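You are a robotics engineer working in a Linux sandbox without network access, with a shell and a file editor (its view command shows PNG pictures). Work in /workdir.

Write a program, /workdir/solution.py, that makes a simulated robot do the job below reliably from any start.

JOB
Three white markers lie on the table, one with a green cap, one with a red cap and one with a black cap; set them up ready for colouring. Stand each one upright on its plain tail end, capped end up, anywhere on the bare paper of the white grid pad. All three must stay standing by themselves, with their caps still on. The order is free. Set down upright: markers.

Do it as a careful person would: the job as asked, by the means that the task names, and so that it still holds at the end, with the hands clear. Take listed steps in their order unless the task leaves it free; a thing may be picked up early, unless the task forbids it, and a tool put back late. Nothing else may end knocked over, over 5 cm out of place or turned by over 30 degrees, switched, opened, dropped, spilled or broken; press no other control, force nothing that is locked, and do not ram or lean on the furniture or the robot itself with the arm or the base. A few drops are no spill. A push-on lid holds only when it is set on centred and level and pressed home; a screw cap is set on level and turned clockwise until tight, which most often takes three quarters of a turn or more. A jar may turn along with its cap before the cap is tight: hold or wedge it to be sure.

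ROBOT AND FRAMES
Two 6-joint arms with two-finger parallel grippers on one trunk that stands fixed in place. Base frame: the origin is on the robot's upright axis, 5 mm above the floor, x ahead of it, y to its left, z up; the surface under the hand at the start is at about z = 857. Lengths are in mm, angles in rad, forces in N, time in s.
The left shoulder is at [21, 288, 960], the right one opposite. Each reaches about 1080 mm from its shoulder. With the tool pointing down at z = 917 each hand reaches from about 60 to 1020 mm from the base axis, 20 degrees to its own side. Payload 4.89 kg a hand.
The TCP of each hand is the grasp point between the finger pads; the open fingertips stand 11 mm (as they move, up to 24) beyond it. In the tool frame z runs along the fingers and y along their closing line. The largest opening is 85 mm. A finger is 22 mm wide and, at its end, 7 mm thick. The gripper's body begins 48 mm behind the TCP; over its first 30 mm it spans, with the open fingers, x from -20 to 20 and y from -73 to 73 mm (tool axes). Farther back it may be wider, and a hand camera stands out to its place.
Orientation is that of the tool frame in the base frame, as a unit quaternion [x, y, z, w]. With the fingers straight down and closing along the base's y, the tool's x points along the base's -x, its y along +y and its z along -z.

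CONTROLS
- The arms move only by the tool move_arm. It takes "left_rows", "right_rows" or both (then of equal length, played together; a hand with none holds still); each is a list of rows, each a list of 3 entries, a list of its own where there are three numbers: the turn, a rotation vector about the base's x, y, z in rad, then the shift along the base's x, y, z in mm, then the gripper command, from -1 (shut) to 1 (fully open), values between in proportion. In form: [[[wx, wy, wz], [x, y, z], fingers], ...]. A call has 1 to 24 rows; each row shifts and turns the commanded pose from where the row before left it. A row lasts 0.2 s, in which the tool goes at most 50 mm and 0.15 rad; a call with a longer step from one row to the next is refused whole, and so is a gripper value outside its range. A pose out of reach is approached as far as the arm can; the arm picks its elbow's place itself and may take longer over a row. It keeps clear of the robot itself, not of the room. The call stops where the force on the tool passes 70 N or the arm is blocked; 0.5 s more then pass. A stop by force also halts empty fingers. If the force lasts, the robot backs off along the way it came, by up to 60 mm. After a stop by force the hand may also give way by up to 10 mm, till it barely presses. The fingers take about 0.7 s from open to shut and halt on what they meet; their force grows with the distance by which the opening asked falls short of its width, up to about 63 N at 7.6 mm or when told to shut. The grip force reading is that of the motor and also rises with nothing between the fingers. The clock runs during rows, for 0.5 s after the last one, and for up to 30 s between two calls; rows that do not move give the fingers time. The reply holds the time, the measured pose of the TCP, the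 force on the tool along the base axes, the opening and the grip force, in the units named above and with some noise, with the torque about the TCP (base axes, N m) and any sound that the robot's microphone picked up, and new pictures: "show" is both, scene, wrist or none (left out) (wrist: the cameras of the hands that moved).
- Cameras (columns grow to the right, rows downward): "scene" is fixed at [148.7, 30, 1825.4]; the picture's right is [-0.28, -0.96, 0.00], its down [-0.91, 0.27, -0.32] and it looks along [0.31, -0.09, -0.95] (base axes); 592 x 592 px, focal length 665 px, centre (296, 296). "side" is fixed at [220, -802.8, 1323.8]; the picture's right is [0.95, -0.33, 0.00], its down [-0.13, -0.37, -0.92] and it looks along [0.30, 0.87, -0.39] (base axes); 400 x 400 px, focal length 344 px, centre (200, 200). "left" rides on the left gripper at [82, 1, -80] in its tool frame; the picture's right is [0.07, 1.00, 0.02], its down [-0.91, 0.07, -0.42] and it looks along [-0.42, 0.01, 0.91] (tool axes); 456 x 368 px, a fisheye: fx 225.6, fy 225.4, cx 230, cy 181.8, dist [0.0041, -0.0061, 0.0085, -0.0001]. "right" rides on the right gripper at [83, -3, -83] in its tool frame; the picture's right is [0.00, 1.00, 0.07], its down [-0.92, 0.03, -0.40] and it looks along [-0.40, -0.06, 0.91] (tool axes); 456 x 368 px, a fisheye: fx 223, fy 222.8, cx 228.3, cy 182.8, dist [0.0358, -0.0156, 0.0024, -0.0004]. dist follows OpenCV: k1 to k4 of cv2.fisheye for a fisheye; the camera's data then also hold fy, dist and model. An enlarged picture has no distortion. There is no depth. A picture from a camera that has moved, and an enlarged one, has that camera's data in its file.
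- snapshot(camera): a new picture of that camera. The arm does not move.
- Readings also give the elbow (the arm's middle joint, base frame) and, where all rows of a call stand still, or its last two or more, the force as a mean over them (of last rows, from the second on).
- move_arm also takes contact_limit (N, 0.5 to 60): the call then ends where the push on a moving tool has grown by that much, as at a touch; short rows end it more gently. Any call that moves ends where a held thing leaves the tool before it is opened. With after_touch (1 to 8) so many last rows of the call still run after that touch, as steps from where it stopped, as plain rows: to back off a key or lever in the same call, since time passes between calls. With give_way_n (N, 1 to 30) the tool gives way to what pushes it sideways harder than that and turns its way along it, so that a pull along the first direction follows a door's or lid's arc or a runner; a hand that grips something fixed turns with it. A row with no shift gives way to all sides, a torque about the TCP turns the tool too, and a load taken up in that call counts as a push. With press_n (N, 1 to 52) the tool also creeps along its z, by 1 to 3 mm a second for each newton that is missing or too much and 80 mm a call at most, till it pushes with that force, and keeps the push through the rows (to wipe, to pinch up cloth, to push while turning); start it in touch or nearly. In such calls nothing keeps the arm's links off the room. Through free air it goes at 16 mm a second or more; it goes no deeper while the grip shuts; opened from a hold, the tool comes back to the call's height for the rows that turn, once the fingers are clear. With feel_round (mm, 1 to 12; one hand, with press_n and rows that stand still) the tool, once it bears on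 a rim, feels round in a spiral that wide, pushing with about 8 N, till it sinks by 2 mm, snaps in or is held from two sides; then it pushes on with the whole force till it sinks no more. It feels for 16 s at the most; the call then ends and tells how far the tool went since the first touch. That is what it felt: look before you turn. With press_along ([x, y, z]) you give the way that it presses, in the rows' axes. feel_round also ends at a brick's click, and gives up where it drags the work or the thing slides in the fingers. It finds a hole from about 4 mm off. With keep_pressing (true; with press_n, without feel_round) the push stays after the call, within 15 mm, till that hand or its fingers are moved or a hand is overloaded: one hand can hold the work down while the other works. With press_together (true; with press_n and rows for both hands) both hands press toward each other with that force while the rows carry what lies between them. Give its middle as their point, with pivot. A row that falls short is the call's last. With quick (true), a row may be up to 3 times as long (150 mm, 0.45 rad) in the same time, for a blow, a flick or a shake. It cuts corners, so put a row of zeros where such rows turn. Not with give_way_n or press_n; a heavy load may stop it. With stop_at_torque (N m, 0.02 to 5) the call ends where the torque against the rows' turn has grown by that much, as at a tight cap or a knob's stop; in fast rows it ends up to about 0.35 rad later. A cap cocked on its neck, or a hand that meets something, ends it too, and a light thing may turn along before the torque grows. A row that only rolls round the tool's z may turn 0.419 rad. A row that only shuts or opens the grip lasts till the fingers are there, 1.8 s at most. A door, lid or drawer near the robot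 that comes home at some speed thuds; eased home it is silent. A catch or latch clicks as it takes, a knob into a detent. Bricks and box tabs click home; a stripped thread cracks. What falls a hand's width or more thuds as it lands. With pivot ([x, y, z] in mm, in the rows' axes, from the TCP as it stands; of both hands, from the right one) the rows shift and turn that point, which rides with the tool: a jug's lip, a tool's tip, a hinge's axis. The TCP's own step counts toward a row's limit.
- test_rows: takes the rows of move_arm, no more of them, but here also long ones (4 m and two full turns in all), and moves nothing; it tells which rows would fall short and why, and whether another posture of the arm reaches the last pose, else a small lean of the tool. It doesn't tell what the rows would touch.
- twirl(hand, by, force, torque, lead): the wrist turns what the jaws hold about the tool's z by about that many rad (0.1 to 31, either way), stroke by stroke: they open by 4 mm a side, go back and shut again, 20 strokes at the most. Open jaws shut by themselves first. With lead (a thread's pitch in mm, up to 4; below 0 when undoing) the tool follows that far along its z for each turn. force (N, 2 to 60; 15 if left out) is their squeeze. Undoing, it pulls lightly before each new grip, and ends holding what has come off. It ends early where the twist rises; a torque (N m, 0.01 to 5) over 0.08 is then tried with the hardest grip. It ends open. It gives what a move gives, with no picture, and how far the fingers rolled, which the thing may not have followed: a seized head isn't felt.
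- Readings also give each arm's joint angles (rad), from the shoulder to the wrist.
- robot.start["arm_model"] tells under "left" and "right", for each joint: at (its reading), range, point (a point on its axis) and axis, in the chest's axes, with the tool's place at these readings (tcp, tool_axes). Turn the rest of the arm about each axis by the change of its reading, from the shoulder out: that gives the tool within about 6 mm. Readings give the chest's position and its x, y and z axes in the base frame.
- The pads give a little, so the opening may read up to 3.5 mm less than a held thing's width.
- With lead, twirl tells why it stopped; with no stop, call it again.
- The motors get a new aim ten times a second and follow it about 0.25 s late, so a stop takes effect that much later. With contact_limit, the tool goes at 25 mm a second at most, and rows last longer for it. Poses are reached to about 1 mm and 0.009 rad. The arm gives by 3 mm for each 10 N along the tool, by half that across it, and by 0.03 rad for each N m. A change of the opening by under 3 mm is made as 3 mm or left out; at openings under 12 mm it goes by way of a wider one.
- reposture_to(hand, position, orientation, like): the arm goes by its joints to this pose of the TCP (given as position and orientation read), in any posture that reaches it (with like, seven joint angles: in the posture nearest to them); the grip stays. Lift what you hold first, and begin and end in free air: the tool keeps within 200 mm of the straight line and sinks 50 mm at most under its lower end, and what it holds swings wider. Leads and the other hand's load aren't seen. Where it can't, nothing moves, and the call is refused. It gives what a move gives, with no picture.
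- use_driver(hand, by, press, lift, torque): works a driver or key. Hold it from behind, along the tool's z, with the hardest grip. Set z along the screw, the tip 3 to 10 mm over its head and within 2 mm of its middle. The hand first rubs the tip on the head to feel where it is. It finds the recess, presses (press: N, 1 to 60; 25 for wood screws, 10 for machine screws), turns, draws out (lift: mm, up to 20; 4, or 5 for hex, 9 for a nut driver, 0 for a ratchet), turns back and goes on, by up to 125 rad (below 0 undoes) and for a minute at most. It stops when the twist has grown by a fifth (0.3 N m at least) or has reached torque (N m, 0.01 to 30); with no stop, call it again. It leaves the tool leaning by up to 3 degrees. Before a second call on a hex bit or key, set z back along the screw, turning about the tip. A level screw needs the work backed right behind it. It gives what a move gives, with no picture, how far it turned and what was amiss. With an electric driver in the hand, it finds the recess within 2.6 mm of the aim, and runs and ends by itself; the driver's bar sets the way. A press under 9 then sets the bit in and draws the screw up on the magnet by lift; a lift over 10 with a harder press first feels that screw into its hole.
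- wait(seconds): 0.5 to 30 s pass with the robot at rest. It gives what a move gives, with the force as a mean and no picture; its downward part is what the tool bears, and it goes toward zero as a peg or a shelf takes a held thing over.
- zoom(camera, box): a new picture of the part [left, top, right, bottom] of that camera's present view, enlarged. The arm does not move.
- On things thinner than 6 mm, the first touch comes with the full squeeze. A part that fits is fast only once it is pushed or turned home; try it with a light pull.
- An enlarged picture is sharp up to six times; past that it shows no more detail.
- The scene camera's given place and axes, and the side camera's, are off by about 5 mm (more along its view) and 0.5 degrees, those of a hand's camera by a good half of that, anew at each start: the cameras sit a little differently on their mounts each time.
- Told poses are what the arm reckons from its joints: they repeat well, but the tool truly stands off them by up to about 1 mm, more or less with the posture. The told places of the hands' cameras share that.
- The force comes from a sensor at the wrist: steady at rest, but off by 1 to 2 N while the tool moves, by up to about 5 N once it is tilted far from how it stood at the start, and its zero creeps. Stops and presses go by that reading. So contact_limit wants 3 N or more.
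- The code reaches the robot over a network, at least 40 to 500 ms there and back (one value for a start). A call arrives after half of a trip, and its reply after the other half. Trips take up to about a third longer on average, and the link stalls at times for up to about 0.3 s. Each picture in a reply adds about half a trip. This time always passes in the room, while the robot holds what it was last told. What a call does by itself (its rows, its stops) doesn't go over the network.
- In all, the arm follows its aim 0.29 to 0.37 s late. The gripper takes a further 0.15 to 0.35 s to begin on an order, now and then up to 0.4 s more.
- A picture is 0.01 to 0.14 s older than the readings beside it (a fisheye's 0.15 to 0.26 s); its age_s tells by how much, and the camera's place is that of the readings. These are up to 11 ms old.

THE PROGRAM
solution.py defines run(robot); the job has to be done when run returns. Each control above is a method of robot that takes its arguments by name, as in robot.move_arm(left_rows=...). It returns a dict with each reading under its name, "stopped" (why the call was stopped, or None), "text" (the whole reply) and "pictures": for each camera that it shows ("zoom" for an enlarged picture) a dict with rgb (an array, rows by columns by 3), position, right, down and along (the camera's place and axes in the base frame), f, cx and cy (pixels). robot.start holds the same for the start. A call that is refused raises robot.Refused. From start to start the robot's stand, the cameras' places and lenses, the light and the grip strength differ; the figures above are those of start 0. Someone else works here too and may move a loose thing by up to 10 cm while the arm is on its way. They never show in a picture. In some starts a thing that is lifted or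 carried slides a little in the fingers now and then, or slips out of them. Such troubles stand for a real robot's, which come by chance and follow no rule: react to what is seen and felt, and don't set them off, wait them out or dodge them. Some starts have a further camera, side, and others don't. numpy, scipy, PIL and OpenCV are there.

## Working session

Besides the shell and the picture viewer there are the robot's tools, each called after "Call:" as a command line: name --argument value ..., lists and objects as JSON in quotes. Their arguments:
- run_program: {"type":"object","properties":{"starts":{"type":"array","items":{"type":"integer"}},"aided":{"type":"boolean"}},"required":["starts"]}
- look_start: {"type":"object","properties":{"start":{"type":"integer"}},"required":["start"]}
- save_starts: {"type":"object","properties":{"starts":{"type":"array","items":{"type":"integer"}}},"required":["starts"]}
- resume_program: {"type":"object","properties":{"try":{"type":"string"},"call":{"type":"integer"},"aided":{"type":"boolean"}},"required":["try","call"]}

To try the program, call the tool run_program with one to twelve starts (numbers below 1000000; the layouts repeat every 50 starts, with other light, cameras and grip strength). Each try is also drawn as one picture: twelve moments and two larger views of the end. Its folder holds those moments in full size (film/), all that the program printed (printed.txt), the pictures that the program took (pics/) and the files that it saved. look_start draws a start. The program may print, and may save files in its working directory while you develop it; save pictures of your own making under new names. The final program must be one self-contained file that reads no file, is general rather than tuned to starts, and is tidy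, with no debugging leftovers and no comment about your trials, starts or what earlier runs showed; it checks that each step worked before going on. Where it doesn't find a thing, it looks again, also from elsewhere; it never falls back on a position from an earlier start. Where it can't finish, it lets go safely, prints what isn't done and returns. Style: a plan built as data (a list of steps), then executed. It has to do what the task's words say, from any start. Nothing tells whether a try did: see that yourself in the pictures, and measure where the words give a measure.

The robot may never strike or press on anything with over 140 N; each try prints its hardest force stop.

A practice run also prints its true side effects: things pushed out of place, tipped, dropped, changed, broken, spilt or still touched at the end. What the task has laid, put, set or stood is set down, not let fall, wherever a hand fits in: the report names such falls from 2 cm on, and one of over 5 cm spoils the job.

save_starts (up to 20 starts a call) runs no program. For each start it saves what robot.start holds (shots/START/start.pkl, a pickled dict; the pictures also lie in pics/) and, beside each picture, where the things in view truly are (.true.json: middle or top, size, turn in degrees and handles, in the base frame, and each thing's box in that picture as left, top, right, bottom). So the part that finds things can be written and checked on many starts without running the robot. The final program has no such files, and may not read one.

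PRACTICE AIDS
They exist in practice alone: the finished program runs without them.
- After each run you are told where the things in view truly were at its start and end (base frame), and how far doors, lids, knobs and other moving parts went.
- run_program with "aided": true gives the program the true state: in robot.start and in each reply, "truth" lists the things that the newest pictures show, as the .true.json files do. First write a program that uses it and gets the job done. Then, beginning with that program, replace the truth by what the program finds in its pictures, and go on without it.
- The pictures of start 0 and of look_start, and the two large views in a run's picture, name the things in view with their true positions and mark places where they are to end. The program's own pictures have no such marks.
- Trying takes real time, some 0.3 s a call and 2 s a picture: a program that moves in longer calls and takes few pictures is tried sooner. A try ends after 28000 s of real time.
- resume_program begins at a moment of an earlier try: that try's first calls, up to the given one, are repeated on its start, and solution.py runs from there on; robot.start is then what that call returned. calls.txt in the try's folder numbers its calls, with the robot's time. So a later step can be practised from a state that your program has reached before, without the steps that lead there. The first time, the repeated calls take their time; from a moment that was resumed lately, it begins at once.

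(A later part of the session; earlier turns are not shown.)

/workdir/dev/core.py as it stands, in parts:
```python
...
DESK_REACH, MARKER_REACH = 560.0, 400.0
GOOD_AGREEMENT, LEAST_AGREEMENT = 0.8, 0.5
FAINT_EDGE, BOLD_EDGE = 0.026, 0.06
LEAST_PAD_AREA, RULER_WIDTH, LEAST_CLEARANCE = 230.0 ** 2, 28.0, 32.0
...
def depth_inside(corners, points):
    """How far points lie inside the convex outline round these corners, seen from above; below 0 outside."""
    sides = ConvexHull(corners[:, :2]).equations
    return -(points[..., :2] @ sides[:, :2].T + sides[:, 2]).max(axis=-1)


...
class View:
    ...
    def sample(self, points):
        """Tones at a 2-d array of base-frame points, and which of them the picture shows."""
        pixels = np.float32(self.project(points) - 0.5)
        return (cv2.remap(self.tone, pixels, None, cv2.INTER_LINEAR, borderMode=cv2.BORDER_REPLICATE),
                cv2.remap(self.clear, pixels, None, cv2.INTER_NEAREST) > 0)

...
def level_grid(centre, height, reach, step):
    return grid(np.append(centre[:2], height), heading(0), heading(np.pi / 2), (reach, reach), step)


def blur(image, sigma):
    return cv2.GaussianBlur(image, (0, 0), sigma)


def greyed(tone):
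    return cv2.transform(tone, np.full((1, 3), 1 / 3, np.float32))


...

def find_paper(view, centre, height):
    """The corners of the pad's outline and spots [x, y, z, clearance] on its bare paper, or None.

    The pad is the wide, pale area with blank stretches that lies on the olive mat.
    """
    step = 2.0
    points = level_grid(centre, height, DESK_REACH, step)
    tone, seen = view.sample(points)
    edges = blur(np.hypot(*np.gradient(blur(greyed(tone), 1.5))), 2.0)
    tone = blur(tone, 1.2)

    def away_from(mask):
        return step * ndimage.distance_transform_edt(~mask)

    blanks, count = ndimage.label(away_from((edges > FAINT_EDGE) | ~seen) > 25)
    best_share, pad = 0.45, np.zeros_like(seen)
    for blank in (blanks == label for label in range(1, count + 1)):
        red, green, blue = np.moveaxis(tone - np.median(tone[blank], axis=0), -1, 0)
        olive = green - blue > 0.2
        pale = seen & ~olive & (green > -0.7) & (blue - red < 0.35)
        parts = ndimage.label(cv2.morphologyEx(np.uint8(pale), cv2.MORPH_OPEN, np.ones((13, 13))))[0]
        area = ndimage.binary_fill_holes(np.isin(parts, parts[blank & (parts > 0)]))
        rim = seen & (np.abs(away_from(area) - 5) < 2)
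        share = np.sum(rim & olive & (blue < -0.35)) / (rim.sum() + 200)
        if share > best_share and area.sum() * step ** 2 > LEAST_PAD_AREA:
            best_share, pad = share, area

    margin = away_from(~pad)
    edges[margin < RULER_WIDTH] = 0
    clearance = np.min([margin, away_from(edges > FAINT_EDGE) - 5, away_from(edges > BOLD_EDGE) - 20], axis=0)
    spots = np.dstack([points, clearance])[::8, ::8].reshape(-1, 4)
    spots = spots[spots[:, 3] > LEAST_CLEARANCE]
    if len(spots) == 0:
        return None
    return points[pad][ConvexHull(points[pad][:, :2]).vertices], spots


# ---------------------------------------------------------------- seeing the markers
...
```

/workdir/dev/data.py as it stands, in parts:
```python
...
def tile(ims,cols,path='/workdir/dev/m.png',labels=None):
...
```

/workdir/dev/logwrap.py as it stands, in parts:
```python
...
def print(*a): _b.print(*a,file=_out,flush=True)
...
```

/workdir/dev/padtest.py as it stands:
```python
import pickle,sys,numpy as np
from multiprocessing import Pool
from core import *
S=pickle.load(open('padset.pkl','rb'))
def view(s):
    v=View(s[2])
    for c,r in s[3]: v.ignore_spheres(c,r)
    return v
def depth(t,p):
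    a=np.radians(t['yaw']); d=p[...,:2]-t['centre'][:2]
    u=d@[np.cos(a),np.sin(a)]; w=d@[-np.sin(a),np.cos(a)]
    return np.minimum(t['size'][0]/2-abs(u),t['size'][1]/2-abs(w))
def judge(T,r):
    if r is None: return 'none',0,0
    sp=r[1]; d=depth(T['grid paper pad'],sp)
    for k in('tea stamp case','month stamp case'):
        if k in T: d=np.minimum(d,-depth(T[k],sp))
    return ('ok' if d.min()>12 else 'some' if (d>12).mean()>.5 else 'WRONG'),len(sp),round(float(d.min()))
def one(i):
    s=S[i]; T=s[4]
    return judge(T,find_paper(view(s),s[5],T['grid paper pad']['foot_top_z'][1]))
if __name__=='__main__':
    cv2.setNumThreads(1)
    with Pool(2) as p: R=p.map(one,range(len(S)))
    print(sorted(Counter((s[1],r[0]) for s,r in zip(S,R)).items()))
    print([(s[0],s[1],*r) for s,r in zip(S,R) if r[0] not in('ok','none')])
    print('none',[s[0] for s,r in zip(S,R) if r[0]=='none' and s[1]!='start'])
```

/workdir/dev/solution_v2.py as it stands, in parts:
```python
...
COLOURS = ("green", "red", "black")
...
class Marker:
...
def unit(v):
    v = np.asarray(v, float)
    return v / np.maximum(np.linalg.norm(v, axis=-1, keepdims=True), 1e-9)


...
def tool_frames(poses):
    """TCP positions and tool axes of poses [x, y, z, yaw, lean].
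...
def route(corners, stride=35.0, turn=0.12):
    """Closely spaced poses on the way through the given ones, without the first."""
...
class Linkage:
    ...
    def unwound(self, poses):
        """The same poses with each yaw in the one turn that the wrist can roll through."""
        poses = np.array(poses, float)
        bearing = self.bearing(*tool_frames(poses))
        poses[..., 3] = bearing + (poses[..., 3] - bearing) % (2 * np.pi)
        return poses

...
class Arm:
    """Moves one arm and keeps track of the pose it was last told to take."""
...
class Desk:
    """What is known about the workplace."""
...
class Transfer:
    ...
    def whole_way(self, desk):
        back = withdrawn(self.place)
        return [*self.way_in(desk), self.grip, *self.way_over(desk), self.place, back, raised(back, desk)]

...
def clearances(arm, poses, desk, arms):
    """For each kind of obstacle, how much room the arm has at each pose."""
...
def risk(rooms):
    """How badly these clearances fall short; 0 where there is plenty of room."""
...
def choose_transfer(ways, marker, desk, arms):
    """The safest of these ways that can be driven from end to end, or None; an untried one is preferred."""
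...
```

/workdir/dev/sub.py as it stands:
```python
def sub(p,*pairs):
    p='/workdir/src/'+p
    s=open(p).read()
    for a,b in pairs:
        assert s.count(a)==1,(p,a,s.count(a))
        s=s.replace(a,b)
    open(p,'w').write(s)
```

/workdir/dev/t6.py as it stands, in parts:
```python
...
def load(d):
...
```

View /workdir/dev/m.png

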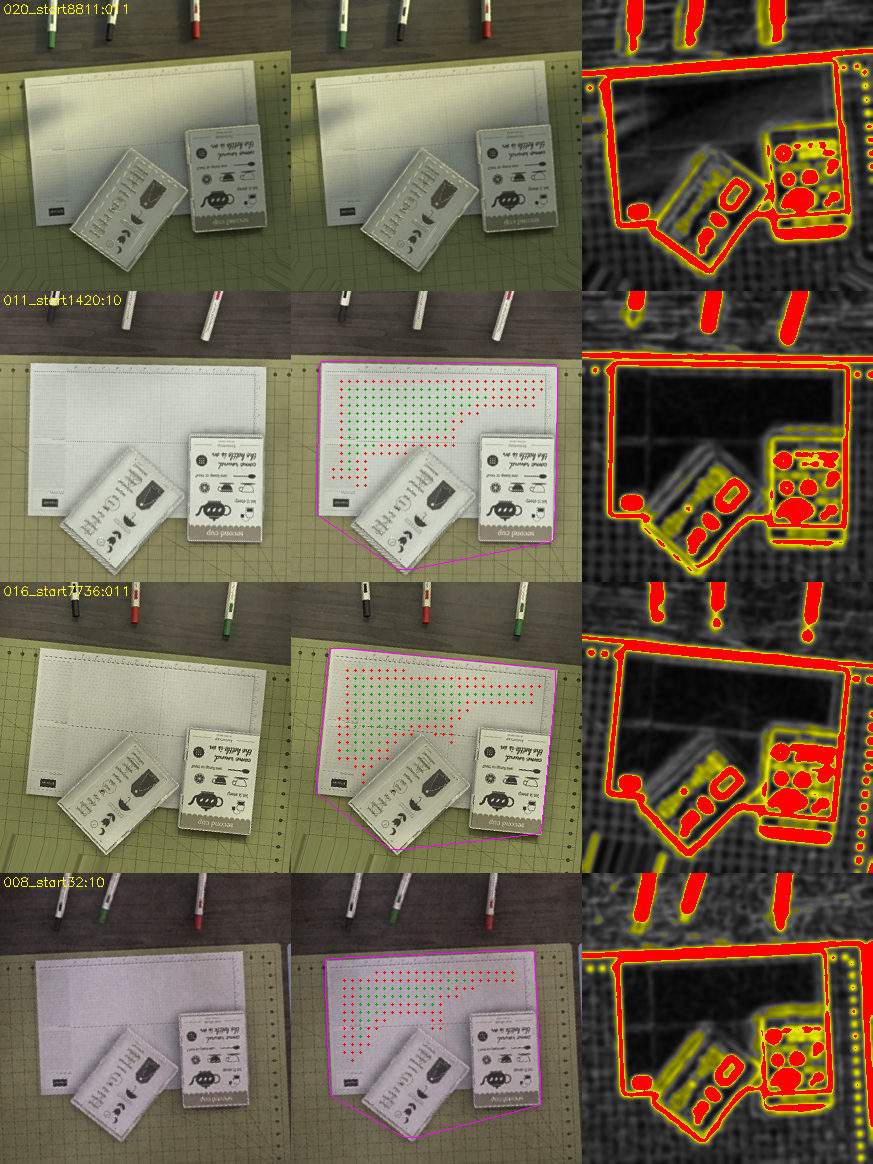

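```bash
cd /workdir/dev && python - <<'EOF'
from sub import sub
sub('25_desk.py',
('''    The pad is the wide, pale area with blank stretches that lies on the olive mat.
''','''    The pad is the largest pale area with a blank stretch that has the greenish mat round it.
'''),
('''    best_share, pad = 0.45, np.zeros_like(seen)
    for blank in (blanks == label for label in range(1, count + 1)):
        red, green, blue = np.moveaxis(tone - np.median(tone[blank], axis=0), -1, 0)
        olive = green - blue > 0.2
        pale = seen & ~olive & (green > -0.7) & (blue - red < 0.35)
        parts = ndimage.label(cv2.morphologyEx(np.uint8(pale), cv2.MORPH_OPEN, np.ones((13, 13))))[0]
        area = ndimage.binary_fill_holes(np.isin(parts, parts[blank & (parts > 0)]))
        rim = seen & (np.abs(away_from(area) - 5) < 2)
        share = np.sum(rim & olive & (blue < -0.35)) / (rim.sum() + 200)
        if share > best_share and area.sum() * step ** 2 > LEAST_PAD_AREA:
            best_share, pad = share, area

    margin = away_from(~pad)
    edges[margin < RULER_WIDTH] = 0
    clearance = np.min([margin, away_from(edges > FAINT_EDGE) - 5, away_from(edges > BOLD_EDGE) - 20], axis=0)
''','''    pad = np.zeros_like(seen)
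    for blank in (blanks == label for label in range(1, count + 1)):
        red, green, blue = np.moveaxis(tone - np.median(tone[blank], axis=0), -1, 0)
        mat = opened(seen & (green - (red + blue) / 2 > MAT_GREENNESS), 3)
        parts = ndimage.label(opened(seen & ~mat & (green > -0.7), 13))[0]
        area = ndimage.binary_fill_holes(np.isin(parts, parts[blank & (parts > 0)]))
        rim = seen & (np.abs(away_from(area) - 5) < 2)
        if np.sum(rim & mat) > 0.45 * (rim.sum() + 200):
            area[area] = depth_inside(points[rim & mat], points[area]) > 0
            if area.sum() > max(pad.sum(), LEAST_PAD_AREA / step ** 2):
                pad = area

    margin = away_from(~pad)
    edges[margin < RULER_WIDTH] = 0
    outlines = (edges > 0.6 * FAINT_EDGE) & (away_from(edges > FAINT_EDGE) < 35)
    clearance = np.min([margin, away_from(outlines), away_from(edges > BOLD_EDGE) - 20], axis=0)
'''))
sub('20_view.py',('''def greyed(tone):''','''def opened(mask, size):
    """The mask without the parts that are narrower than so many pixels."""
    return cv2.morphologyEx(np.uint8(mask), cv2.MORPH_OPEN, np.ones((size, size))) > 0


def greyed(tone):'''))
sub('00_head.py',('FAINT_EDGE, BOLD_EDGE = 0.026, 0.06','FAINT_EDGE, BOLD_EDGE, MAT_GREENNESS = 0.026, 0.06, 0.07'))
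EOF
cat ../src/*.py > core.py; time python padtest.py
```

```text
[(('hand', 'WRONG'), 10), (('hand', 'ok'), 5), (('hand', 'some'), 3), (('scene', 'WRONG'), 349), (('scene', 'ok'), 107), (('scene', 'some'), 1), (('start', 'WRONG'), 109), (('start', 'ok'), 29), (('start', 'some'), 2)]
[('s0', 'start', 'WRONG', 3, -425), ('s1', 'start', 'WRONG', 18, -528), ('s3', 'start', 'WRONG', 48, -276), ('s4', 'start', 'WRONG', 118, -380), ('s5', 'start', 'WRONG', 51, -460), ('s6', 'start', 'WRONG', 164, -243), ('s7', 'start', 'WRONG', 49, -421), ('s8', 'start', 'WRONG', 121, -319), ('s9', 'start', 'WRONG', 110, -263), ('s10', 'start', 'WRONG', 107, -242), ('s11', 'start', 'WRONG', 102, -279), ('s12', 'start', 'WRONG', 58, -312), ('s13', 'start', 'WRONG', 172, -481), ('s14', 'start', 'WRONG', 34, -245), ('s15', 'start', 'WRONG', 70, -411), ('s17', 'start', 'WRONG', 24, -284), ('s18', 'start', 'WRONG', 170, -279), ('s20', 'start', 'WRONG', 58, -466), ('s21', 'start', 'WRONG', 96, -429), ('s23', 'start', 'WRONG', 41, -525), ('s24', 'start', 'WRONG', 28, -276), ('s25', 'start', 'WRONG', 29, -230), ('s26', 'start', 'WRONG', 13, -263), ('s27', 'start', 'WRONG', 386, -669), ('s28', 'start', 'WRONG', 243, -486), ('s30', 'start', 'WRONG', 78, -270), ('s31', 'start', 'WRONG', 83, -374), ('s32', 'start', 'WRONG', 124, -315), ('s34', 'start', 'WRONG', 119, -547), ('s35', 'start', 'WRONG', 91, -290), ('s36', 'start', 'WRONG', 170, -460), ('s39', 'start', 'WRONG', 63, -499), ('s40', 'start', 'WRONG', 38, -276), ('s41', 'start', 'WRONG', 109, -471), ('s7015', 'start', 'WRONG', 43, -463), ('s7219', 'start', 'WRONG', 197, -278), ('s7424', 'start', 'WRONG', 158, -609), ('s7529', 'start', 'WRONG', 156, -269), ('s7631', 'start', 'WRONG', 48, -278), ('s8221', 'start', 'WRONG', 57, -420), ('s8325', 'start',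 'WRONG', 50, -281), ('s8433', 'start', 'WRONG', 49, -272), ('s8537', 'start', 'WRONG', 129, -502), ('s8639', 'start', 'WRONG', 109, -270), ('s8704', 'start', 'WRONG', 78, -426), ('s8811', 'start', 'WRONG', 61, -579), ('s8927', 'start', 'WRONG', 96, -389), ('s9030', 'start', 'WRONG', 148, -493), ('s10000', 'start', 'WRONG', 130, -273), ('s10051', 'start', 'WRONG', 114, -294), ('s10102', 'start', 'WRONG', 87, -285), ('s10153', 'start', 'WRONG', 189, -501), ('s10204', 'start', 'WRONG', 285, -388), ('s10255', 'start', 'some', 114, 12), ('s10306', 'start', 'WRONG', 238, -245), ('s10357', 'start', 'WRONG', 130, -287), ('s10408', 'start', 'WRONG', 171, -305), ('s10510', 'start', 'WRONG', 108, -246), ('s10663', 'start', 'WRONG', 58, -438), ('s10714', 'start', 'WRONG', 205, -272), ('s10765', 'start', 'WRONG', 68, -214), ('s10816', 'start', 'WRONG', 121, -591), ('s10867', 'start', 'WRONG', 67, -547), ('s10969', 'start', 'WRONG', 102, -465), ('s11020', 'start', 'WRONG', 43, -449), ('s11071', 'start', 'WRONG', 130, -424), ('s11122', 'start', 'WRONG', 51, -345), ('s11173', 'start', 'WRONG', 104, -360), ('s11224', 'start', 'WRONG', 172, -606), ('s11326', 'start', 'WRONG', 80, -262), ('s11377', 'start', 'WRONG', 196, -555), ('s11428', 'start', 'some', 321, -262), ('s11479', 'start', 'WRONG', 190, -558), ('s11530', 'start', 'WRONG', 197, -583), ('s11581', 'start', 'WRONG', 66, -220), ('s11632', 'start', 'WRONG', 73, -221), ('s11734', 'start', 'WRONG', 70, -229), ('s11785', 'start', 'WRONG', 94, -501), ('s11887', 'start', 'WRONG', 104, -511), ('s11938', 'start', 'WRONG', 69, -246), ('s12040', 'start', 'WRONG', 30, -432), ('s12100', 'start', 'WRONG', 142, -473), ('s12151', 'start', 'WRONG', 101, -386), ('s12253', 'start', 'WRONG', 120, -484), ('s12304', 'start', 'WRONG', 195, -409), ('s12355',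 'start', 'WRONG', 74, -468), ('s12406', 'start', 'WRONG', 229, -290), ('s12457', 'start', 'WRONG', 262, -605), ('s12508', 'start', 'WRONG', 164, -306), ('s12559', 'start', 'WRONG', 18, -365), ('s12610', 'start', 'WRONG', 112, -338), ('s12661', 'start', 'WRONG', 172, -268), ('s12712', 'start', 'WRONG', 18, -192), ('s12763', 'start', 'WRONG', 106, -292), ('s12814', 'start', 'WRONG', 14, -405), ('s12967', 'start', 'WRONG', 161, -381), ('s13018', 'start', 'WRONG', 34, -377), ('s13069', 'start', 'WRONG', 69, -470), ('s13171', 'start', 'WRONG', 7, -260), ('s13222', 'start', 'WRONG', 43, -464), ('s13273', 'start', 'WRONG', 30, -479), ('s13324', 'start', 'WRONG', 155, -536), ('s13375', 'start', 'WRONG', 154, -283), ('s13426', 'start', 'WRONG', 21, -151), ('s13477', 'start', 'WRONG', 75, -235), ('s13579', 'start', 'WRONG', 45, -243), ('s13681', 'start', 'WRONG', 148, -373), ('s13732', 'start', 'WRONG', 99, -202), ('s13783', 'start', 'WRONG', 63, -262), ('s13885', 'start', 'WRONG', 188, -284), ('s13987', 'start', 'WRONG', 69, -509), ('007_start26:10', 'scene', 'WRONG', 12, -264), ('007_start26:34', 'scene', 'WRONG', 19, -271), ('007_start26:55', 'scene', 'WRONG', 67, -295), ('007_start26:76', 'scene', 'WRONG', 81, -295), ('007_start27:10', 'scene', 'WRONG', 292, -710), ('007_start27:25', 'scene', 'WRONG', 471, -710), ('007_start27:46', 'scene', 'WRONG', 428, -710), ('007_start27:69', 'scene', 'WRONG', 471, -699), ('007_start27:85', 'scene', 'WRONG', 407, -699), ('007_start27:108', 'scene', 'WRONG', 752, -710), ('008_start28:10', 'scene', 'WRONG', 257, -475), ('008_start28:35', 'scene', 'WRONG', 264, -475), ('008_start28:59', 'scene', 'WRONG', 278, -475), ('008_start28:88', 'scene', 'WRONG', 303, -475), ('008_start28:115', 'scene', 'WRONG', 258, -475), ('008_start28:129', 'scene',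 'WRONG', 313, -475), ('008_start28:152', 'scene', 'WRONG', 253, -475), ('008_start28:166', 'scene', 'WRONG', 335, -475), ('008_start28:196', 'scene', 'WRONG', 266, -475), ('008_start29:59', 'scene', 'WRONG', 383, -535), ('008_start29:127', 'scene', 'WRONG', 485, -533), ('008_start30:75', 'scene', 'WRONG', 448, -261), ('008_start32:10', 'scene', 'WRONG', 211, -280), ('008_start32:46', 'scene', 'some', 13, -159), ('008_start32:61', 'scene', 'WRONG', 150, -252), ('008_start33:10', 'scene', 'WRONG', 137, -541), ('008_start33:35', 'scene', 'WRONG', 280, -541), ('008_start33:57', 'scene', 'WRONG', 290, -541), ('008_start33:72', 'scene', 'WRONG', 332, -541), ('008_start33:98', 'scene', 'WRONG', 413, -541), ('008_start34:10', 'scene', 'WRONG', 45, -345), ('008_start34:31', 'scene', 'WRONG', 122, -345), ('008_start34:52', 'scene', 'WRONG', 180, -365), ('008_start34:73', 'scene', 'WRONG', 362, -345), ('008_start35:10', 'scene', 'WRONG', 123, -450), ('008_start35:34', 'scene', 'WRONG', 157, -450), ('008_start35:55', 'scene', 'WRONG', 187, -450), ('008_start35:78', 'scene', 'WRONG', 198, -450), ('008_start36:10', 'scene', 'WRONG', 197, -486), ('008_start36:31', 'scene', 'WRONG', 236, -476), ('008_start36:52', 'scene', 'WRONG', 328, -486), ('008_start36:73', 'scene', 'WRONG', 370, -486), ('008_start38:39', 'scene', 'WRONG', 72, -255), ('008_start38:53', 'scene', 'WRONG', 42, -255), ('008_start38:74', 'scene', 'WRONG', 91, -275), ('008_start39:10', 'scene', 'WRONG', 59, -259), ('008_start39:30', 'scene', 'WRONG', 49, -451), ('008_start39:51', 'scene', 'WRONG', 119, -451), ('008_start39:71', 'scene', 'WRONG', 75, -259), ('009_start1050:10', 'scene', 'WRONG', 70, -357), ('009_start1050:34', 'scene', 'WRONG', 128, -357), ('009_start1050:57', 'scene', 'WRONG', 182, -357), ('009_start1050:73',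 'scene', 'WRONG', 122, -357), ('009_start1050:95', 'scene', 'WRONG', 143, -357), ('009_start2151:10', 'scene', 'WRONG', 94, -275), ('009_start2151:32', 'scene', 'WRONG', 115, -279), ('009_start2151:53', 'scene', 'WRONG', 171, -275), ('009_start2151:74', 'scene', 'WRONG', 116, -275), ('009_start28:10', 'scene', 'WRONG', 246, -475), ('009_start28:26', 'scene', 'WRONG', 235, -475), ('009_start28:39', 'scene', 'WRONG', 241, -475), ('009_start28:59', 'scene', 'WRONG', 317, -475), ('009_start28:80', 'scene', 'WRONG', 325, -475), ('009_start28:101', 'scene', 'WRONG', 320, -475), ('009_start38:53', 'scene', 'WRONG', 134, -265), ('009_start38:73', 'scene', 'WRONG', 120, -265), ('009_start4353:10', 'scene', 'WRONG', 179, -259), ('009_start4353:31', 'scene', 'WRONG', 64, -399), ('009_start4353:52', 'scene', 'WRONG', 103, -291), ('009_start4353:73', 'scene', 'WRONG', 161, -291), ('009_start5404:10', 'scene', 'WRONG', 55, -391), ('009_start5404:32', 'scene', 'WRONG', 114, -391), ('009_start5404:47', 'scene', 'WRONG', 88, -391), ('009_start5404:68', 'scene', 'WRONG', 168, -391), ('009_start5404:91', 'scene', 'WRONG', 176, -391), ('010_start1012:10', 'scene', 'WRONG', 34, -207), ('010_start1012:34', 'scene', 'WRONG', 119, -207), ('010_start1012:55', 'scene', 'WRONG', 199, -207), ('010_start1012:76', 'scene', 'WRONG', 187, -207), ('010_start1063:10', 'scene', 'WRONG', 94, -406), ('010_start1063:30', 'scene', 'WRONG', 136, -404), ('010_start1063:51', 'scene', 'WRONG', 238, -404), ('010_start1063:71', 'scene', 'WRONG', 231, -406), ('010_start706:10', 'scene', 'WRONG', 30, -170), ('010_start706:34', 'scene', 'WRONG', 33, -246), ('010_start706:55', 'scene', 'WRONG', 77, -184), ('010_start706:76', 'scene', 'WRONG', 89, -247), ('010_start706:103', 'scene', 'WRONG', 79, -245), ('010_start757:10',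 'scene', 'WRONG', 103, -245), ('010_start757:31', 'scene', 'WRONG', 164, -247), ('010_start757:52', 'scene', 'WRONG', 245, -383), ('010_start757:73', 'scene', 'WRONG', 249, -383), ('010_start808:10', 'scene', 'WRONG', 52, -404), ('010_start808:26', 'scene', 'WRONG', 41, -404), ('010_start808:51', 'scene', 'WRONG', 99, -404), ('010_start808:72', 'scene', 'WRONG', 218, -406), ('010_start808:95', 'scene', 'WRONG', 302, -404), ('010_start859:10', 'scene', 'WRONG', 31, -252), ('010_start859:34', 'scene', 'WRONG', 93, -252), ('010_start859:56', 'scene', 'WRONG', 90, -252), ('010_start859:79', 'scene', 'WRONG', 73, -252), ('010_start910:10', 'scene', 'WRONG', 118, -457), ('010_start910:31', 'scene', 'WRONG', 172, -460), ('010_start910:52', 'scene', 'WRONG', 273, -460), ('010_start910:73', 'scene', 'WRONG', 331, -460), ('010_start961:10', 'scene', 'WRONG', 176, -557), ('010_start961:31', 'scene', 'WRONG', 176, -557), ('010_start961:52', 'scene', 'WRONG', 196, -557), ('010_start961:73', 'scene', 'WRONG', 169, -558), ('011_start1165:10', 'scene', 'WRONG', 48, -221), ('011_start1165:33', 'scene', 'WRONG', 209, -239), ('011_start1165:50', 'scene', 'WRONG', 273, -453), ('011_start1165:71', 'scene', 'WRONG', 221, -230), ('011_start1165:92', 'scene', 'WRONG', 369, -267), ('011_start1165:111', 'scene', 'WRONG', 364, -243), ('011_start1216:40', 'scene', 'WRONG', 307, -536), ('011_start1216:41', 'scene', 'WRONG', 410, -594), ('011_start1216:42', 'scene', 'WRONG', 340, -592), ('011_start1216:44', 'scene', 'WRONG', 350, -594), ('011_start1216:45', 'scene', 'WRONG', 181, -536), ('011_start1216:48', 'scene', 'WRONG', 348, -537), ('011_start1216:49', 'scene', 'WRONG', 308, -593), ('011_start1216:91', 'scene', 'WRONG', 351, -536), ('011_start1216:107', 'scene', 'WRONG', 422, -536), ('011_start1216:108',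 'scene', 'WRONG', 275, -594), ('011_start1216:109', 'scene', 'WRONG', 466, -536), ('011_start1216:111', 'scene', 'WRONG', 450, -594), ('011_start1216:112', 'scene', 'WRONG', 320, -545), ('011_start1216:113', 'scene', 'WRONG', 426, -535), ('011_start1216:114', 'scene', 'WRONG', 336, -579), ('011_start1216:115', 'scene', 'WRONG', 475, -561), ('011_start1216:116', 'scene', 'WRONG', 434, -535), ('011_start1267:10', 'scene', 'WRONG', 259, -404), ('011_start1267:28', 'scene', 'WRONG', 255, -402), ('011_start1267:49', 'scene', 'WRONG', 342, -402), ('011_start1267:70', 'scene', 'WRONG', 420, -401), ('011_start1267:92', 'scene', 'WRONG', 423, -401), ('011_start1267:109', 'scene', 'WRONG', 449, -404), ('011_start1267:129', 'scene', 'WRONG', 581, -401), ('011_start1318:10', 'scene', 'WRONG', 36, -266), ('011_start1318:40', 'scene', 'WRONG', 38, -230), ('011_start1318:53', 'scene', 'WRONG', 44, -230), ('011_start1318:132', 'scene', 'WRONG', 76, -230), ('011_start1369:10', 'scene', 'WRONG', 209, -462), ('011_start1369:31', 'scene', 'WRONG', 285, -462), ('011_start1369:51', 'scene', 'WRONG', 248, -460), ('011_start1369:72', 'scene', 'WRONG', 222, -460), ('011_start1369:95', 'scene', 'WRONG', 273, -460), ('011_start1420:10', 'scene', 'WRONG', 330, -456), ('011_start1420:27', 'scene', 'WRONG', 404, -456), ('011_start1420:51', 'scene', 'WRONG', 447, -456), ('011_start1420:67', 'scene', 'WRONG', 448, -456), ('011_start1420:90', 'scene', 'WRONG', 465, -456), ('011_start1420:104', 'scene', 'WRONG', 527, -456), ('011_start1420:124', 'scene', 'WRONG', 562, -456), ('011_start1471:10', 'scene', 'WRONG', 73, -418), ('011_start1471:26', 'scene', 'WRONG', 97, -418), ('011_start1471:39', 'scene', 'WRONG', 77, -414), ('011_start1471:52', 'scene', 'WRONG', 79, -418), ('011_start1471:73', 'scene', 'WRONG',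 91, -418), ('011_start1471:89', 'scene', 'WRONG', 94, -418), ('011_start1471:110', 'scene', 'WRONG', 84, -418), ('011_start1471:131', 'scene', 'WRONG', 106, -418), ('011_start1471:154', 'scene', 'WRONG', 117, -418), ('011_start1522:10', 'scene', 'WRONG', 151, -419), ('011_start1522:32', 'scene', 'WRONG', 137, -419), ('011_start1522:53', 'scene', 'WRONG', 159, -419), ('011_start1522:73', 'scene', 'WRONG', 222, -440), ('011_start1522:94', 'scene', 'WRONG', 510, -479), ('011_start1522:95', 'scene', 'WRONG', 382, -440), ('011_start1522:96', 'scene', 'WRONG', 261, -438), ('011_start1522:97', 'scene', 'WRONG', 444, -446), ('011_start1522:98', 'scene', 'WRONG', 294, -419), ('011_start1522:99', 'scene', 'WRONG', 262, -439), ('011_start1522:101', 'scene', 'WRONG', 315, -440), ('011_start1522:102', 'scene', 'WRONG', 296, -550), ('011_start1522:103', 'scene', 'WRONG', 198, -477), ('012_start1216:42', 'scene', 'WRONG', 346, -598), ('012_start1216:66', 'scene', 'WRONG', 305, -535), ('012_start1216:78', 'scene', 'WRONG', 331, -547), ('012_start1216:96', 'scene', 'WRONG', 213, -594), ('012_start1216:185', 'scene', 'WRONG', 362, -592), ('012_start1216:194', 'scene', 'WRONG', 462, -535), ('012_start1216:212', 'scene', 'WRONG', 505, -561), ('012_start1216:230', 'scene', 'WRONG', 256, -233), ('012_start1522:10', 'scene', 'WRONG', 146, -419), ('012_start1522:35', 'scene', 'WRONG', 149, -419), ('012_start1522:58', 'scene', 'WRONG', 319, -426), ('012_start1522:78', 'scene', 'WRONG', 287, -456), ('012_start1522:100', 'scene', 'WRONG', 248, -439), ('012_start1522:121', 'scene', 'WRONG', 357, -440), ('012_start1522:138', 'scene', 'WRONG', 186, -419), ('012_start1522:158', 'scene', 'WRONG', 314, -424), ('013_start1216:65', 'scene', 'WRONG', 269, -535), ('013_start1216:94', 'scene', 'WRONG', 331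, -593), ('013_start1216:133', 'scene', 'WRONG', 367, -593), ('013_start1216:187', 'scene', 'WRONG', 245, -227), ('013_start1216:196', 'scene', 'WRONG', 351, -545), ('013_start1216:205', 'scene', 'WRONG', 447, -536), ('013_start1216:232', 'scene', 'WRONG', 503, -535), ('013_start1216:241', 'scene', 'WRONG', 371, -545), ('013_start1577:10', 'scene', 'WRONG', 499, -665), ('013_start1577:34', 'scene', 'WRONG', 397, -426), ('013_start1577:56', 'scene', 'WRONG', 414, -475), ('013_start1634:10', 'scene', 'WRONG', 385, -554), ('013_start1634:34', 'scene', 'WRONG', 471, -554), ('013_start1634:59', 'scene', 'WRONG', 489, -554), ('013_start1634:78', 'scene', 'WRONG', 358, -272), ('013_start1634:98', 'scene', 'WRONG', 469, -271), ('013_start1634:122', 'scene', 'WRONG', 371, -256), ('013_start1655:10', 'scene', 'WRONG', 191, -506), ('013_start1655:38', 'scene', 'WRONG', 271, -484), ('013_start1655:54', 'scene', 'WRONG', 243, -471), ('013_start1655:76', 'scene', 'WRONG', 354, -506), ('013_start1655:99', 'scene', 'WRONG', 334, -498), ('014_start1216:42', 'scene', 'WRONG', 343, -598), ('014_start1216:59', 'scene', 'WRONG', 230, -535), ('014_start1216:100', 'scene', 'WRONG', 256, -535), ('014_start1216:143', 'scene', 'WRONG', 411, -593), ('014_start1216:159', 'scene', 'WRONG', 390, -537), ('015_start1718:13', 'hand', 'some', 170, -200), ('015_start1718:41', 'hand', 'some', 40, -158), ('015_start1718:65', 'hand', 'WRONG', 94, -231), ('015_start1718:89', 'hand', 'WRONG', 16, -221), ('015_start1777:10', 'scene', 'WRONG', 489, -689), ('015_start1777:13', 'hand', 'WRONG', 181, -402), ('015_start1777:17', 'hand', 'WRONG', 208, -280), ('015_start1777:45', 'scene', 'WRONG', 462, -689), ('015_start1777:70', 'scene', 'WRONG', 720, -687), ('015_start1777:96', 'scene', 'WRONG', 705, -688), ('015_start1832:10',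 'scene', 'WRONG', 15, -264), ('015_start1832:13', 'hand', 'WRONG', 110, -442), ('015_start1832:17', 'hand', 'WRONG', 164, -448), ('015_start1832:41', 'scene', 'WRONG', 6, -218), ('015_start1832:44', 'hand', 'WRONG', 266, -444), ('015_start1832:65', 'scene', 'WRONG', 65, -155), ('015_start1832:68', 'hand', 'WRONG', 300, -456), ('015_start1832:89', 'scene', 'WRONG', 73, -249), ('015_start1832:92', 'hand', 'WRONG', 294, -451), ('016_start7015:011', 'scene', 'WRONG', 54, -452), ('016_start7015:043', 'scene', 'WRONG', 59, -452), ('016_start7015:063', 'scene', 'WRONG', 61, -452), ('016_start7015:092', 'scene', 'WRONG', 61, -452), ('016_start7015:114', 'scene', 'WRONG', 63, -452), ('016_start7117:037', 'scene', 'WRONG', 29, -240), ('016_start7117:061', 'scene', 'WRONG', 19, -266), ('016_start7117:116', 'scene', 'WRONG', 47, -249), ('016_start7117:132', 'scene', 'WRONG', 54, -240), ('016_start7117:150', 'scene', 'WRONG', 55, -249), ('016_start7117:192', 'scene', 'WRONG', 93, -257), ('016_start7117:230', 'scene', 'WRONG', 154, -249), ('016_start7219:011', 'scene', 'WRONG', 195, -273), ('016_start7219:043', 'scene', 'WRONG', 239, -251), ('016_start7219:069', 'scene', 'WRONG', 398, -286), ('016_start7219:096', 'scene', 'WRONG', 404, -286), ('016_start7323:011', 'scene', 'WRONG', 37, -288), ('016_start7323:043', 'scene', 'WRONG', 86, -288), ('016_start7323:071', 'scene', 'WRONG', 132, -288), ('016_start7323:096', 'scene', 'WRONG', 217, -288), ('016_start7424:011', 'scene', 'WRONG', 303, -609), ('016_start7424:042', 'scene', 'WRONG', 324, -609), ('016_start7424:069', 'scene', 'WRONG', 391, -609), ('016_start7424:095', 'scene', 'WRONG', 498, -609), ('016_start7529:011', 'scene', 'WRONG', 292, -276), ('016_start7529:041', 'scene', 'WRONG', 420, -276), ('016_start7529:070', 'scene', 'WRONG',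 483, -276), ('016_start7529:098', 'scene', 'WRONG', 467, -276), ('016_start7736:011', 'scene', 'WRONG', 87, -485), ('016_start7736:069', 'scene', 'WRONG', 341, -499), ('017_start7117:54', 'scene', 'WRONG', 38, -240), ('018_start1318:10', 'scene', 'WRONG', 27, -267), ('018_start1318:36', 'scene', 'WRONG', 42, -245), ('018_start1318:90', 'scene', 'WRONG', 78, -258), ('018_start1420:10', 'scene', 'WRONG', 329, -456), ('018_start1420:36', 'scene', 'WRONG', 421, -456), ('018_start1420:51', 'scene', 'WRONG', 453, -456), ('018_start1420:67', 'scene', 'WRONG', 468, -456), ('018_start1420:76', 'scene', 'WRONG', 446, -456), ('018_start1420:85', 'scene', 'WRONG', 495, -456), ('018_start1420:106', 'scene', 'WRONG', 461, -456), ('018_start1420:113', 'scene', 'WRONG', 450, -456), ('018_start1420:121', 'scene', 'WRONG', 473, -456), ('018_start1420:129', 'scene', 'WRONG', 460, -456), ('018_start1420:137', 'scene', 'WRONG', 516, -456), ('018_start1420:145', 'scene', 'WRONG', 492, -456), ('018_start1420:153', 'scene', 'WRONG', 524, -456), ('019_start1420:10', 'scene', 'WRONG', 330, -456), ('019_start1420:38', 'scene', 'WRONG', 506, -456), ('019_start1420:61', 'scene', 'WRONG', 510, -456), ('019_start1420:80', 'scene', 'WRONG', 586, -456), ('019_start1471:10', 'scene', 'WRONG', 84, -418), ('019_start1471:28', 'scene', 'WRONG', 63, -414), ('019_start1471:46', 'scene', 'WRONG', 95, -418), ('019_start1471:69', 'scene', 'WRONG', 79, -418), ('019_start1471:89', 'scene', 'WRONG', 90, -418), ('019_start1471:109', 'scene', 'WRONG', 81, -418), ('019_start29:28', 'scene', 'WRONG', 278, -535), ('019_start29:105', 'scene', 'WRONG', 366, -534), ('019_start29:120', 'scene', 'WRONG', 390, -533), ('019_start32:10', 'scene', 'WRONG', 211, -266), ('019_start32:73', 'scene', 'WRONG', 65, -280), ('019_start38:54',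 'scene', 'WRONG', 132, -265), ('019_start38:74', 'scene', 'WRONG', 111, -255), ('019_start7117:89', 'scene', 'WRONG', 62, -249), ('019_start7117:111', 'scene', 'WRONG', 93, -266), ('020_start40:011', 'scene', 'WRONG', 14, -222), ('020_start40:035', 'scene', 'WRONG', 78, -454), ('020_start40:065', 'scene', 'WRONG', 101, -454), ('020_start40:093', 'scene', 'WRONG', 126, -454), ('020_start40:120', 'scene', 'WRONG', 202, -454), ('020_start41:011', 'scene', 'WRONG', 122, -276), ('020_start41:042', 'scene', 'WRONG', 262, -276), ('020_start41:068', 'scene', 'WRONG', 364, -276), ('020_start41:094', 'scene', 'WRONG', 479, -284), ('020_start8116:021', 'scene', 'WRONG', 422, -625), ('020_start8116:052', 'scene', 'WRONG', 485, -625), ('020_start8116:071', 'scene', 'WRONG', 443, -624), ('020_start8116:091', 'scene', 'WRONG', 479, -626), ('020_start8116:094', 'scene', 'WRONG', 490, -626), ('020_start8116:097', 'scene', 'WRONG', 493, -626), ('020_start8116:115', 'scene', 'WRONG', 497, -626), ('020_start8116:139', 'scene', 'WRONG', 559, -626), ('020_start8116:157', 'scene', 'WRONG', 548, -626), ('020_start8116:172', 'scene', 'WRONG', 548, -625), ('020_start8116:188', 'scene', 'WRONG', 562, -625), ('020_start8116:208', 'scene', 'WRONG', 573, -625), ('020_start8116:230', 'scene', 'WRONG', 614, -626), ('020_start8221:011', 'scene', 'WRONG', 145, -441), ('020_start8221:035', 'scene', 'WRONG', 147, -443), ('020_start8221:064', 'scene', 'WRONG', 207, -443), ('020_start8221:092', 'scene', 'WRONG', 280, -441), ('020_start8221:116', 'scene', 'WRONG', 279, -443), ('020_start8325:011', 'scene', 'WRONG', 209, -395), ('020_start8325:045', 'scene', 'WRONG', 215, -395), ('020_start8325:074', 'scene', 'WRONG', 143, -393), ('020_start8325:101', 'scene', 'WRONG', 216, -395), ('020_start8433:012', 'scene',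 'WRONG', 103, -279), ('020_start8433:046', 'scene', 'WRONG', 185, -308), ('020_start8433:075', 'scene', 'WRONG', 154, -261), ('020_start8433:101', 'scene', 'WRONG', 173, -260), ('020_start8537:010', 'scene', 'WRONG', 223, -467), ('020_start8537:042', 'scene', 'WRONG', 342, -467), ('020_start8537:068', 'scene', 'WRONG', 466, -467), ('020_start8537:093', 'scene', 'WRONG', 561, -467), ('020_start8639:011', 'scene', 'WRONG', 58, -278), ('020_start8639:040', 'scene', 'WRONG', 91, -278), ('020_start8639:067', 'scene', 'WRONG', 202, -278), ('020_start8639:093', 'scene', 'WRONG', 144, -278), ('020_start8704:011', 'scene', 'WRONG', 163, -426), ('020_start8704:045', 'scene', 'WRONG', 98, -426), ('020_start8704:074', 'scene', 'WRONG', 209, -426), ('020_start8704:102', 'scene', 'WRONG', 100, -426), ('020_start8811:068', 'scene', 'WRONG', 99, -573), ('020_start8811:015_left', 'hand', 'WRONG', 72, -359), ('020_start8811:020_right', 'hand', 'some', 70, -235), ('020_start8927:012', 'scene', 'WRONG', 206, -642), ('020_start8927:044', 'scene', 'WRONG', 218, -642), ('020_start8927:077', 'scene', 'WRONG', 273, -642), ('020_start8927:104', 'scene', 'WRONG', 614, -657), ('020_start9030:011', 'scene', 'WRONG', 142, -487), ('020_start9030:043', 'scene', 'WRONG', 242, -488), ('020_start9030:070', 'scene', 'WRONG', 325, -489), ('020_start9030:096', 'scene', 'WRONG', 399, -490)]
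none []
real	5m16.682s
user	10m6.689s
sys	0m5.217s
```

```bash
cd /workdir/dev && python - <<'EOF'
import re
p='/workdir/src/25_desk.py'; s=open(p).read()
a=s.index('def find_paper')
s=s[:a]+'''def find_paper(view, centre, height):
    """The corners of the pad's outline and spots [x, y, z, clearance] on its bare paper, or None.

    The pad is the largest pale area that has the greenish mat round it.
    """
    step = 2.0
    points = level_grid(centre, height, DESK_REACH, step)
    tone, seen = view.sample(points)
    grey, greenness = blur(greyed(tone), 1.5), blur(tone @ np.float32([-0.5, 1, -0.5]), 1.5)
    mat = opened(seen & (greenness > np.median(greenness[seen]) + MAT_GREENNESS), 3)
    if not mat.any():
        return None

    def away_from(mask):
        return step * ndimage.distance_transform_edt(~mask)

    pad = np.zeros_like(seen)
    pale, count = ndimage.label(opened(seen & ~mat & (grey > np.median(grey[mat]) - 0.15), 13))
    for area in (ndimage.binary_fill_holes(pale == label) for label in range(1, count + 1)):
        rim = seen & (np.abs(away_from(area) - 5) < 2)
        if np.sum(rim & mat) > 0.3 * (rim.sum() + 200):
            area[area] = depth_inside(points[rim & mat], points[area]) > 0
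            if area.sum() > max(pad.sum(), LEAST_PAD_AREA / step ** 2):
                pad = area

    margin = away_from(~pad)
    edges = blur(np.hypot(*np.gradient(grey)), 2.0) * (margin > RULER_WIDTH)
    outlines = (edges > 0.6 * FAINT_EDGE) & (away_from(edges > FAINT_EDGE) < 35)
    clearance = np.min([margin, away_from(outlines), away_from(edges > BOLD_EDGE) - 20], axis=0)
    spots = np.dstack([points, clearance])[::8, ::8].reshape(-1, 4)
    spots = spots[spots[:, 3] > LEAST_CLEARANCE]
    if len(spots) == 0:
        return None
    return points[pad][ConvexHull(points[pad][:, :2]).vertices], spots


'''
open(p,'w').write(s)
p='padtest.py'; s=open(p).read()
s=s.replace("if r[0] not in('ok','none')])","if r[0] not in('ok','none')][:14])").replace("and s[1]!='start'])","][:14]); pickle.dump(R,open('padres.pkl','wb')); print('fewest',sorted((r[1],s[0]) for s,r in zip(S,R) if r[0]=='ok')[:8])")
open(p,'w').write(s)
EOF
cat ../src/*.py > core.py; time python padtest.py
```

```text
[(('hand', 'none'), 2), (('hand', 'ok'), 15), (('hand', 'some'), 1), (('scene', 'ok'), 457), (('start', 'ok'), 139), (('start', 'some'), 1)]
[('s14', 'start', 'some', 102, 12), ('015_start1777:21', 'hand', 'some', 170, 7)]
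none ['015_start1777:13', '015_start1777:17']
fewest [(5, '016_start7219:096'), (9, '012_start1216:185'), (9, '012_start1216:203'), (9, '012_start1216:221'), (9, '019_start1471:109'), (10, '012_start1216:148'), (10, '012_start1216:194'), (10, '012_start1216:212')]
real	1m23.831s
user	2m33.277s
sys	0m7.881s
```

```bash
cd /workdir/dev && cat > padfew.py <<'EOF'
from padtest import *
from data import tile
R=pickle.load(open('padres.pkl','rb'))
last={}
for i,s in enumerate(S): last[s[0].split(':')[0]]=i
c=sorted((r[1],i) for i,(s,r) in enumerate(zip(S,R)) if r[0]=='ok' and s[1]=='scene' and last[s[0].split(':')[0]]!=i)
print(np.percentile([n for n,_ in c],[0,5,25,50,100]))
ims=[];labs=[];done=set()
for n,i in c:
    s=S[i]; key=s[0].split('start')[1].split(':')[0]
    if key in done: continue
    done.add(key)
    T=s[4]; P=T['grid paper pad']; v=view(s)
    pts=level_grid(np.array(P['centre']),P['foot_top_z'][1],280,2); tone,seen=v.sample(pts)
    rgb=np.ascontiguousarray(np.clip((np.exp(tone)-8)*1.3*seen[...,None],0,255).astype(np.uint8))
    r=find_paper(v,s[5],P['foot_top_z'][1])
    px=lambda p:tuple(int(x) for x in ((p[:2]-pts[0,0,:2])/2)[::-1])
    cv2.polylines(rgb,[np.array([px(p) for p in r[0]])],True,(255,0,255),1)
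    for p in r[1]: cv2.circle(rgb,px(p),1,(0,160,0) if p[3]>55 else (255,0,0),-1)
    ims+=[rgb];labs+=[f'{s[0]} {n}']
    if len(ims)==12: break
tile(ims,4,labels=labs)
EOF
python padfew.py
```

```text
[  9.   21.3  69.   93.  181. ]
```

View /workdir/dev/m.png

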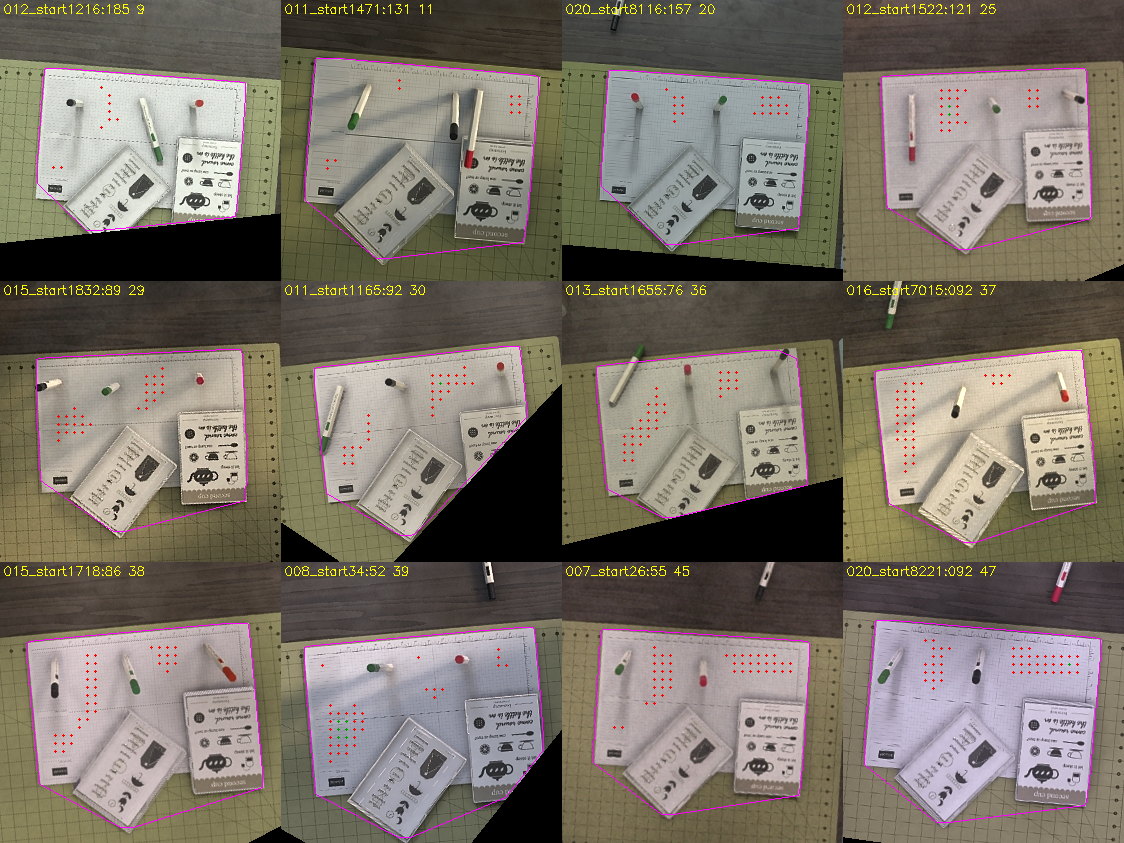

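```bash
cd /workdir/dev && cp solution_v2.py old_core.py && cat > padplan.py <<'EOF'
from padtest import *
import old_core, truth as tr, os, glob
R=pickle.load(open('padres.pkl','rb'))
class Fake:
    def __init__(s,st): s.start=st
Arm.can_follow=lambda s,c:True
def startof(name):
    run=name.split(':')[0]
    if os.path.exists(f'../runs/{run}/log.pkl'): return pickle.load(open(f'../runs/{run}/log.pkl','rb'))[0][2]
def marker(T,c):
    m=np.array(T[f'{c} marker']['centre']); cap=np.array(T[f'{c} marker cap']['centre']); L=T[f'{c} marker']['size'][2]; ax=unit(cap-m)
    return Marker(c,m-ax*L/2,ax,L/1.283)
def case(i):
    s=S[i]; st=startof(s[0])
    if st is None: return
    T=s[4]; P=T['grid paper pad']; v=view(s); out=[]
    ms=[marker(T,c) for c in COLOURS]
    lying={m.colour:replace(m,axis=unit(m.axis*[1,1,0])) for m in ms if abs(m.axis[2])<.5}
    if not lying: return
    for fp in(old_core.find_paper,find_paper):
        r=fp(v,s[5],P['foot_top_z'][1])
        d=Desk(P['foot_top_z'][1]-6,r[0],r[1],lying,{m.colour:m for m in ms if m.axis[2]>.5})
        arms=[Arm(Fake(st),x) for x in('left','right')]
        for a in arms: a.tcp,a.axes=tool_frames(a.linkage.unwound([a.linkage.base[0]+400,a.linkage.base[1],d.table+280,np.pi,0]))
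        m=next(iter(lying.values())); t=choose_transfer(ways_to_stand,m,d,arms)
        if t:
            cl=clearances(t.arm,route(t.whole_way(d)),d,arms)
            out.append(f"n{len(r[1])} risk{risk(cl).max():.1f} st{cl['standing'].min():.0f} {np.round(t.spot[:2])}")
        else: out.append(f'n{len(r[1])} NONE')
    return s[0]+'  '+'  |  '.join(out)
if __name__=='__main__':
    c=sorted((r[1],i) for i,(s,r) in enumerate(zip(S,R)) if r[0]=='ok' and s[1]=='scene'); cnt=Counter(); I=[]
    for n,i in c:
        k=S[i][0].split('start')[1].split(':')[0]; cnt[k]+=1
        if cnt[k]<=2: I.append(i)
    cv2.setNumThreads(1)
    with Pool(2) as p: print('\n'.join(filter(None,p.map(case,I[:60]))))
EOF
python padplan.py
```

```text
012_start1216:185  n20 NONE  |  n9 NONE
012_start1216:203  n19 NONE  |  n9 NONE
011_start1471:131  n16 risk3.1 st27 [ 713. -199.]  |  n11 risk3.1 st27 [ 713. -183.]
011_start1522:122  n27 NONE  |  n20 NONE
012_start1522:121  n33 NONE  |  n25 NONE
011_start1165:92  n41 risk3.1 st35 [700. -52.]  |  n30 risk3.4 st39 [716. -68.]
013_start1655:76  n41 risk0.8 st28 [ 884. -119.]  |  n36 risk0.8 st28 [ 884. -119.]
008_start34:52  n81 risk0.4 st32 [634. 177.]  |  n39 risk0.5 st32 [634. 177.]
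015_start1832:65  n47 risk2.1 st33 [ 493. -152.]  |  n39 risk2.0 st40 [ 509. -152.]
007_start26:55  n67 risk0.2 st64 [564. 170.]  |  n45 risk0.2 st64 [564. 170.]
009_start2151:53  n63 risk0.0 st78 [621. 159.]  |  n51 risk0.0 st60 [621. 159.]
010_start910:52  n70 risk1.2 st45 [ 529. -133.]  |  n56 risk1.3 st45 [ 529. -133.]
```

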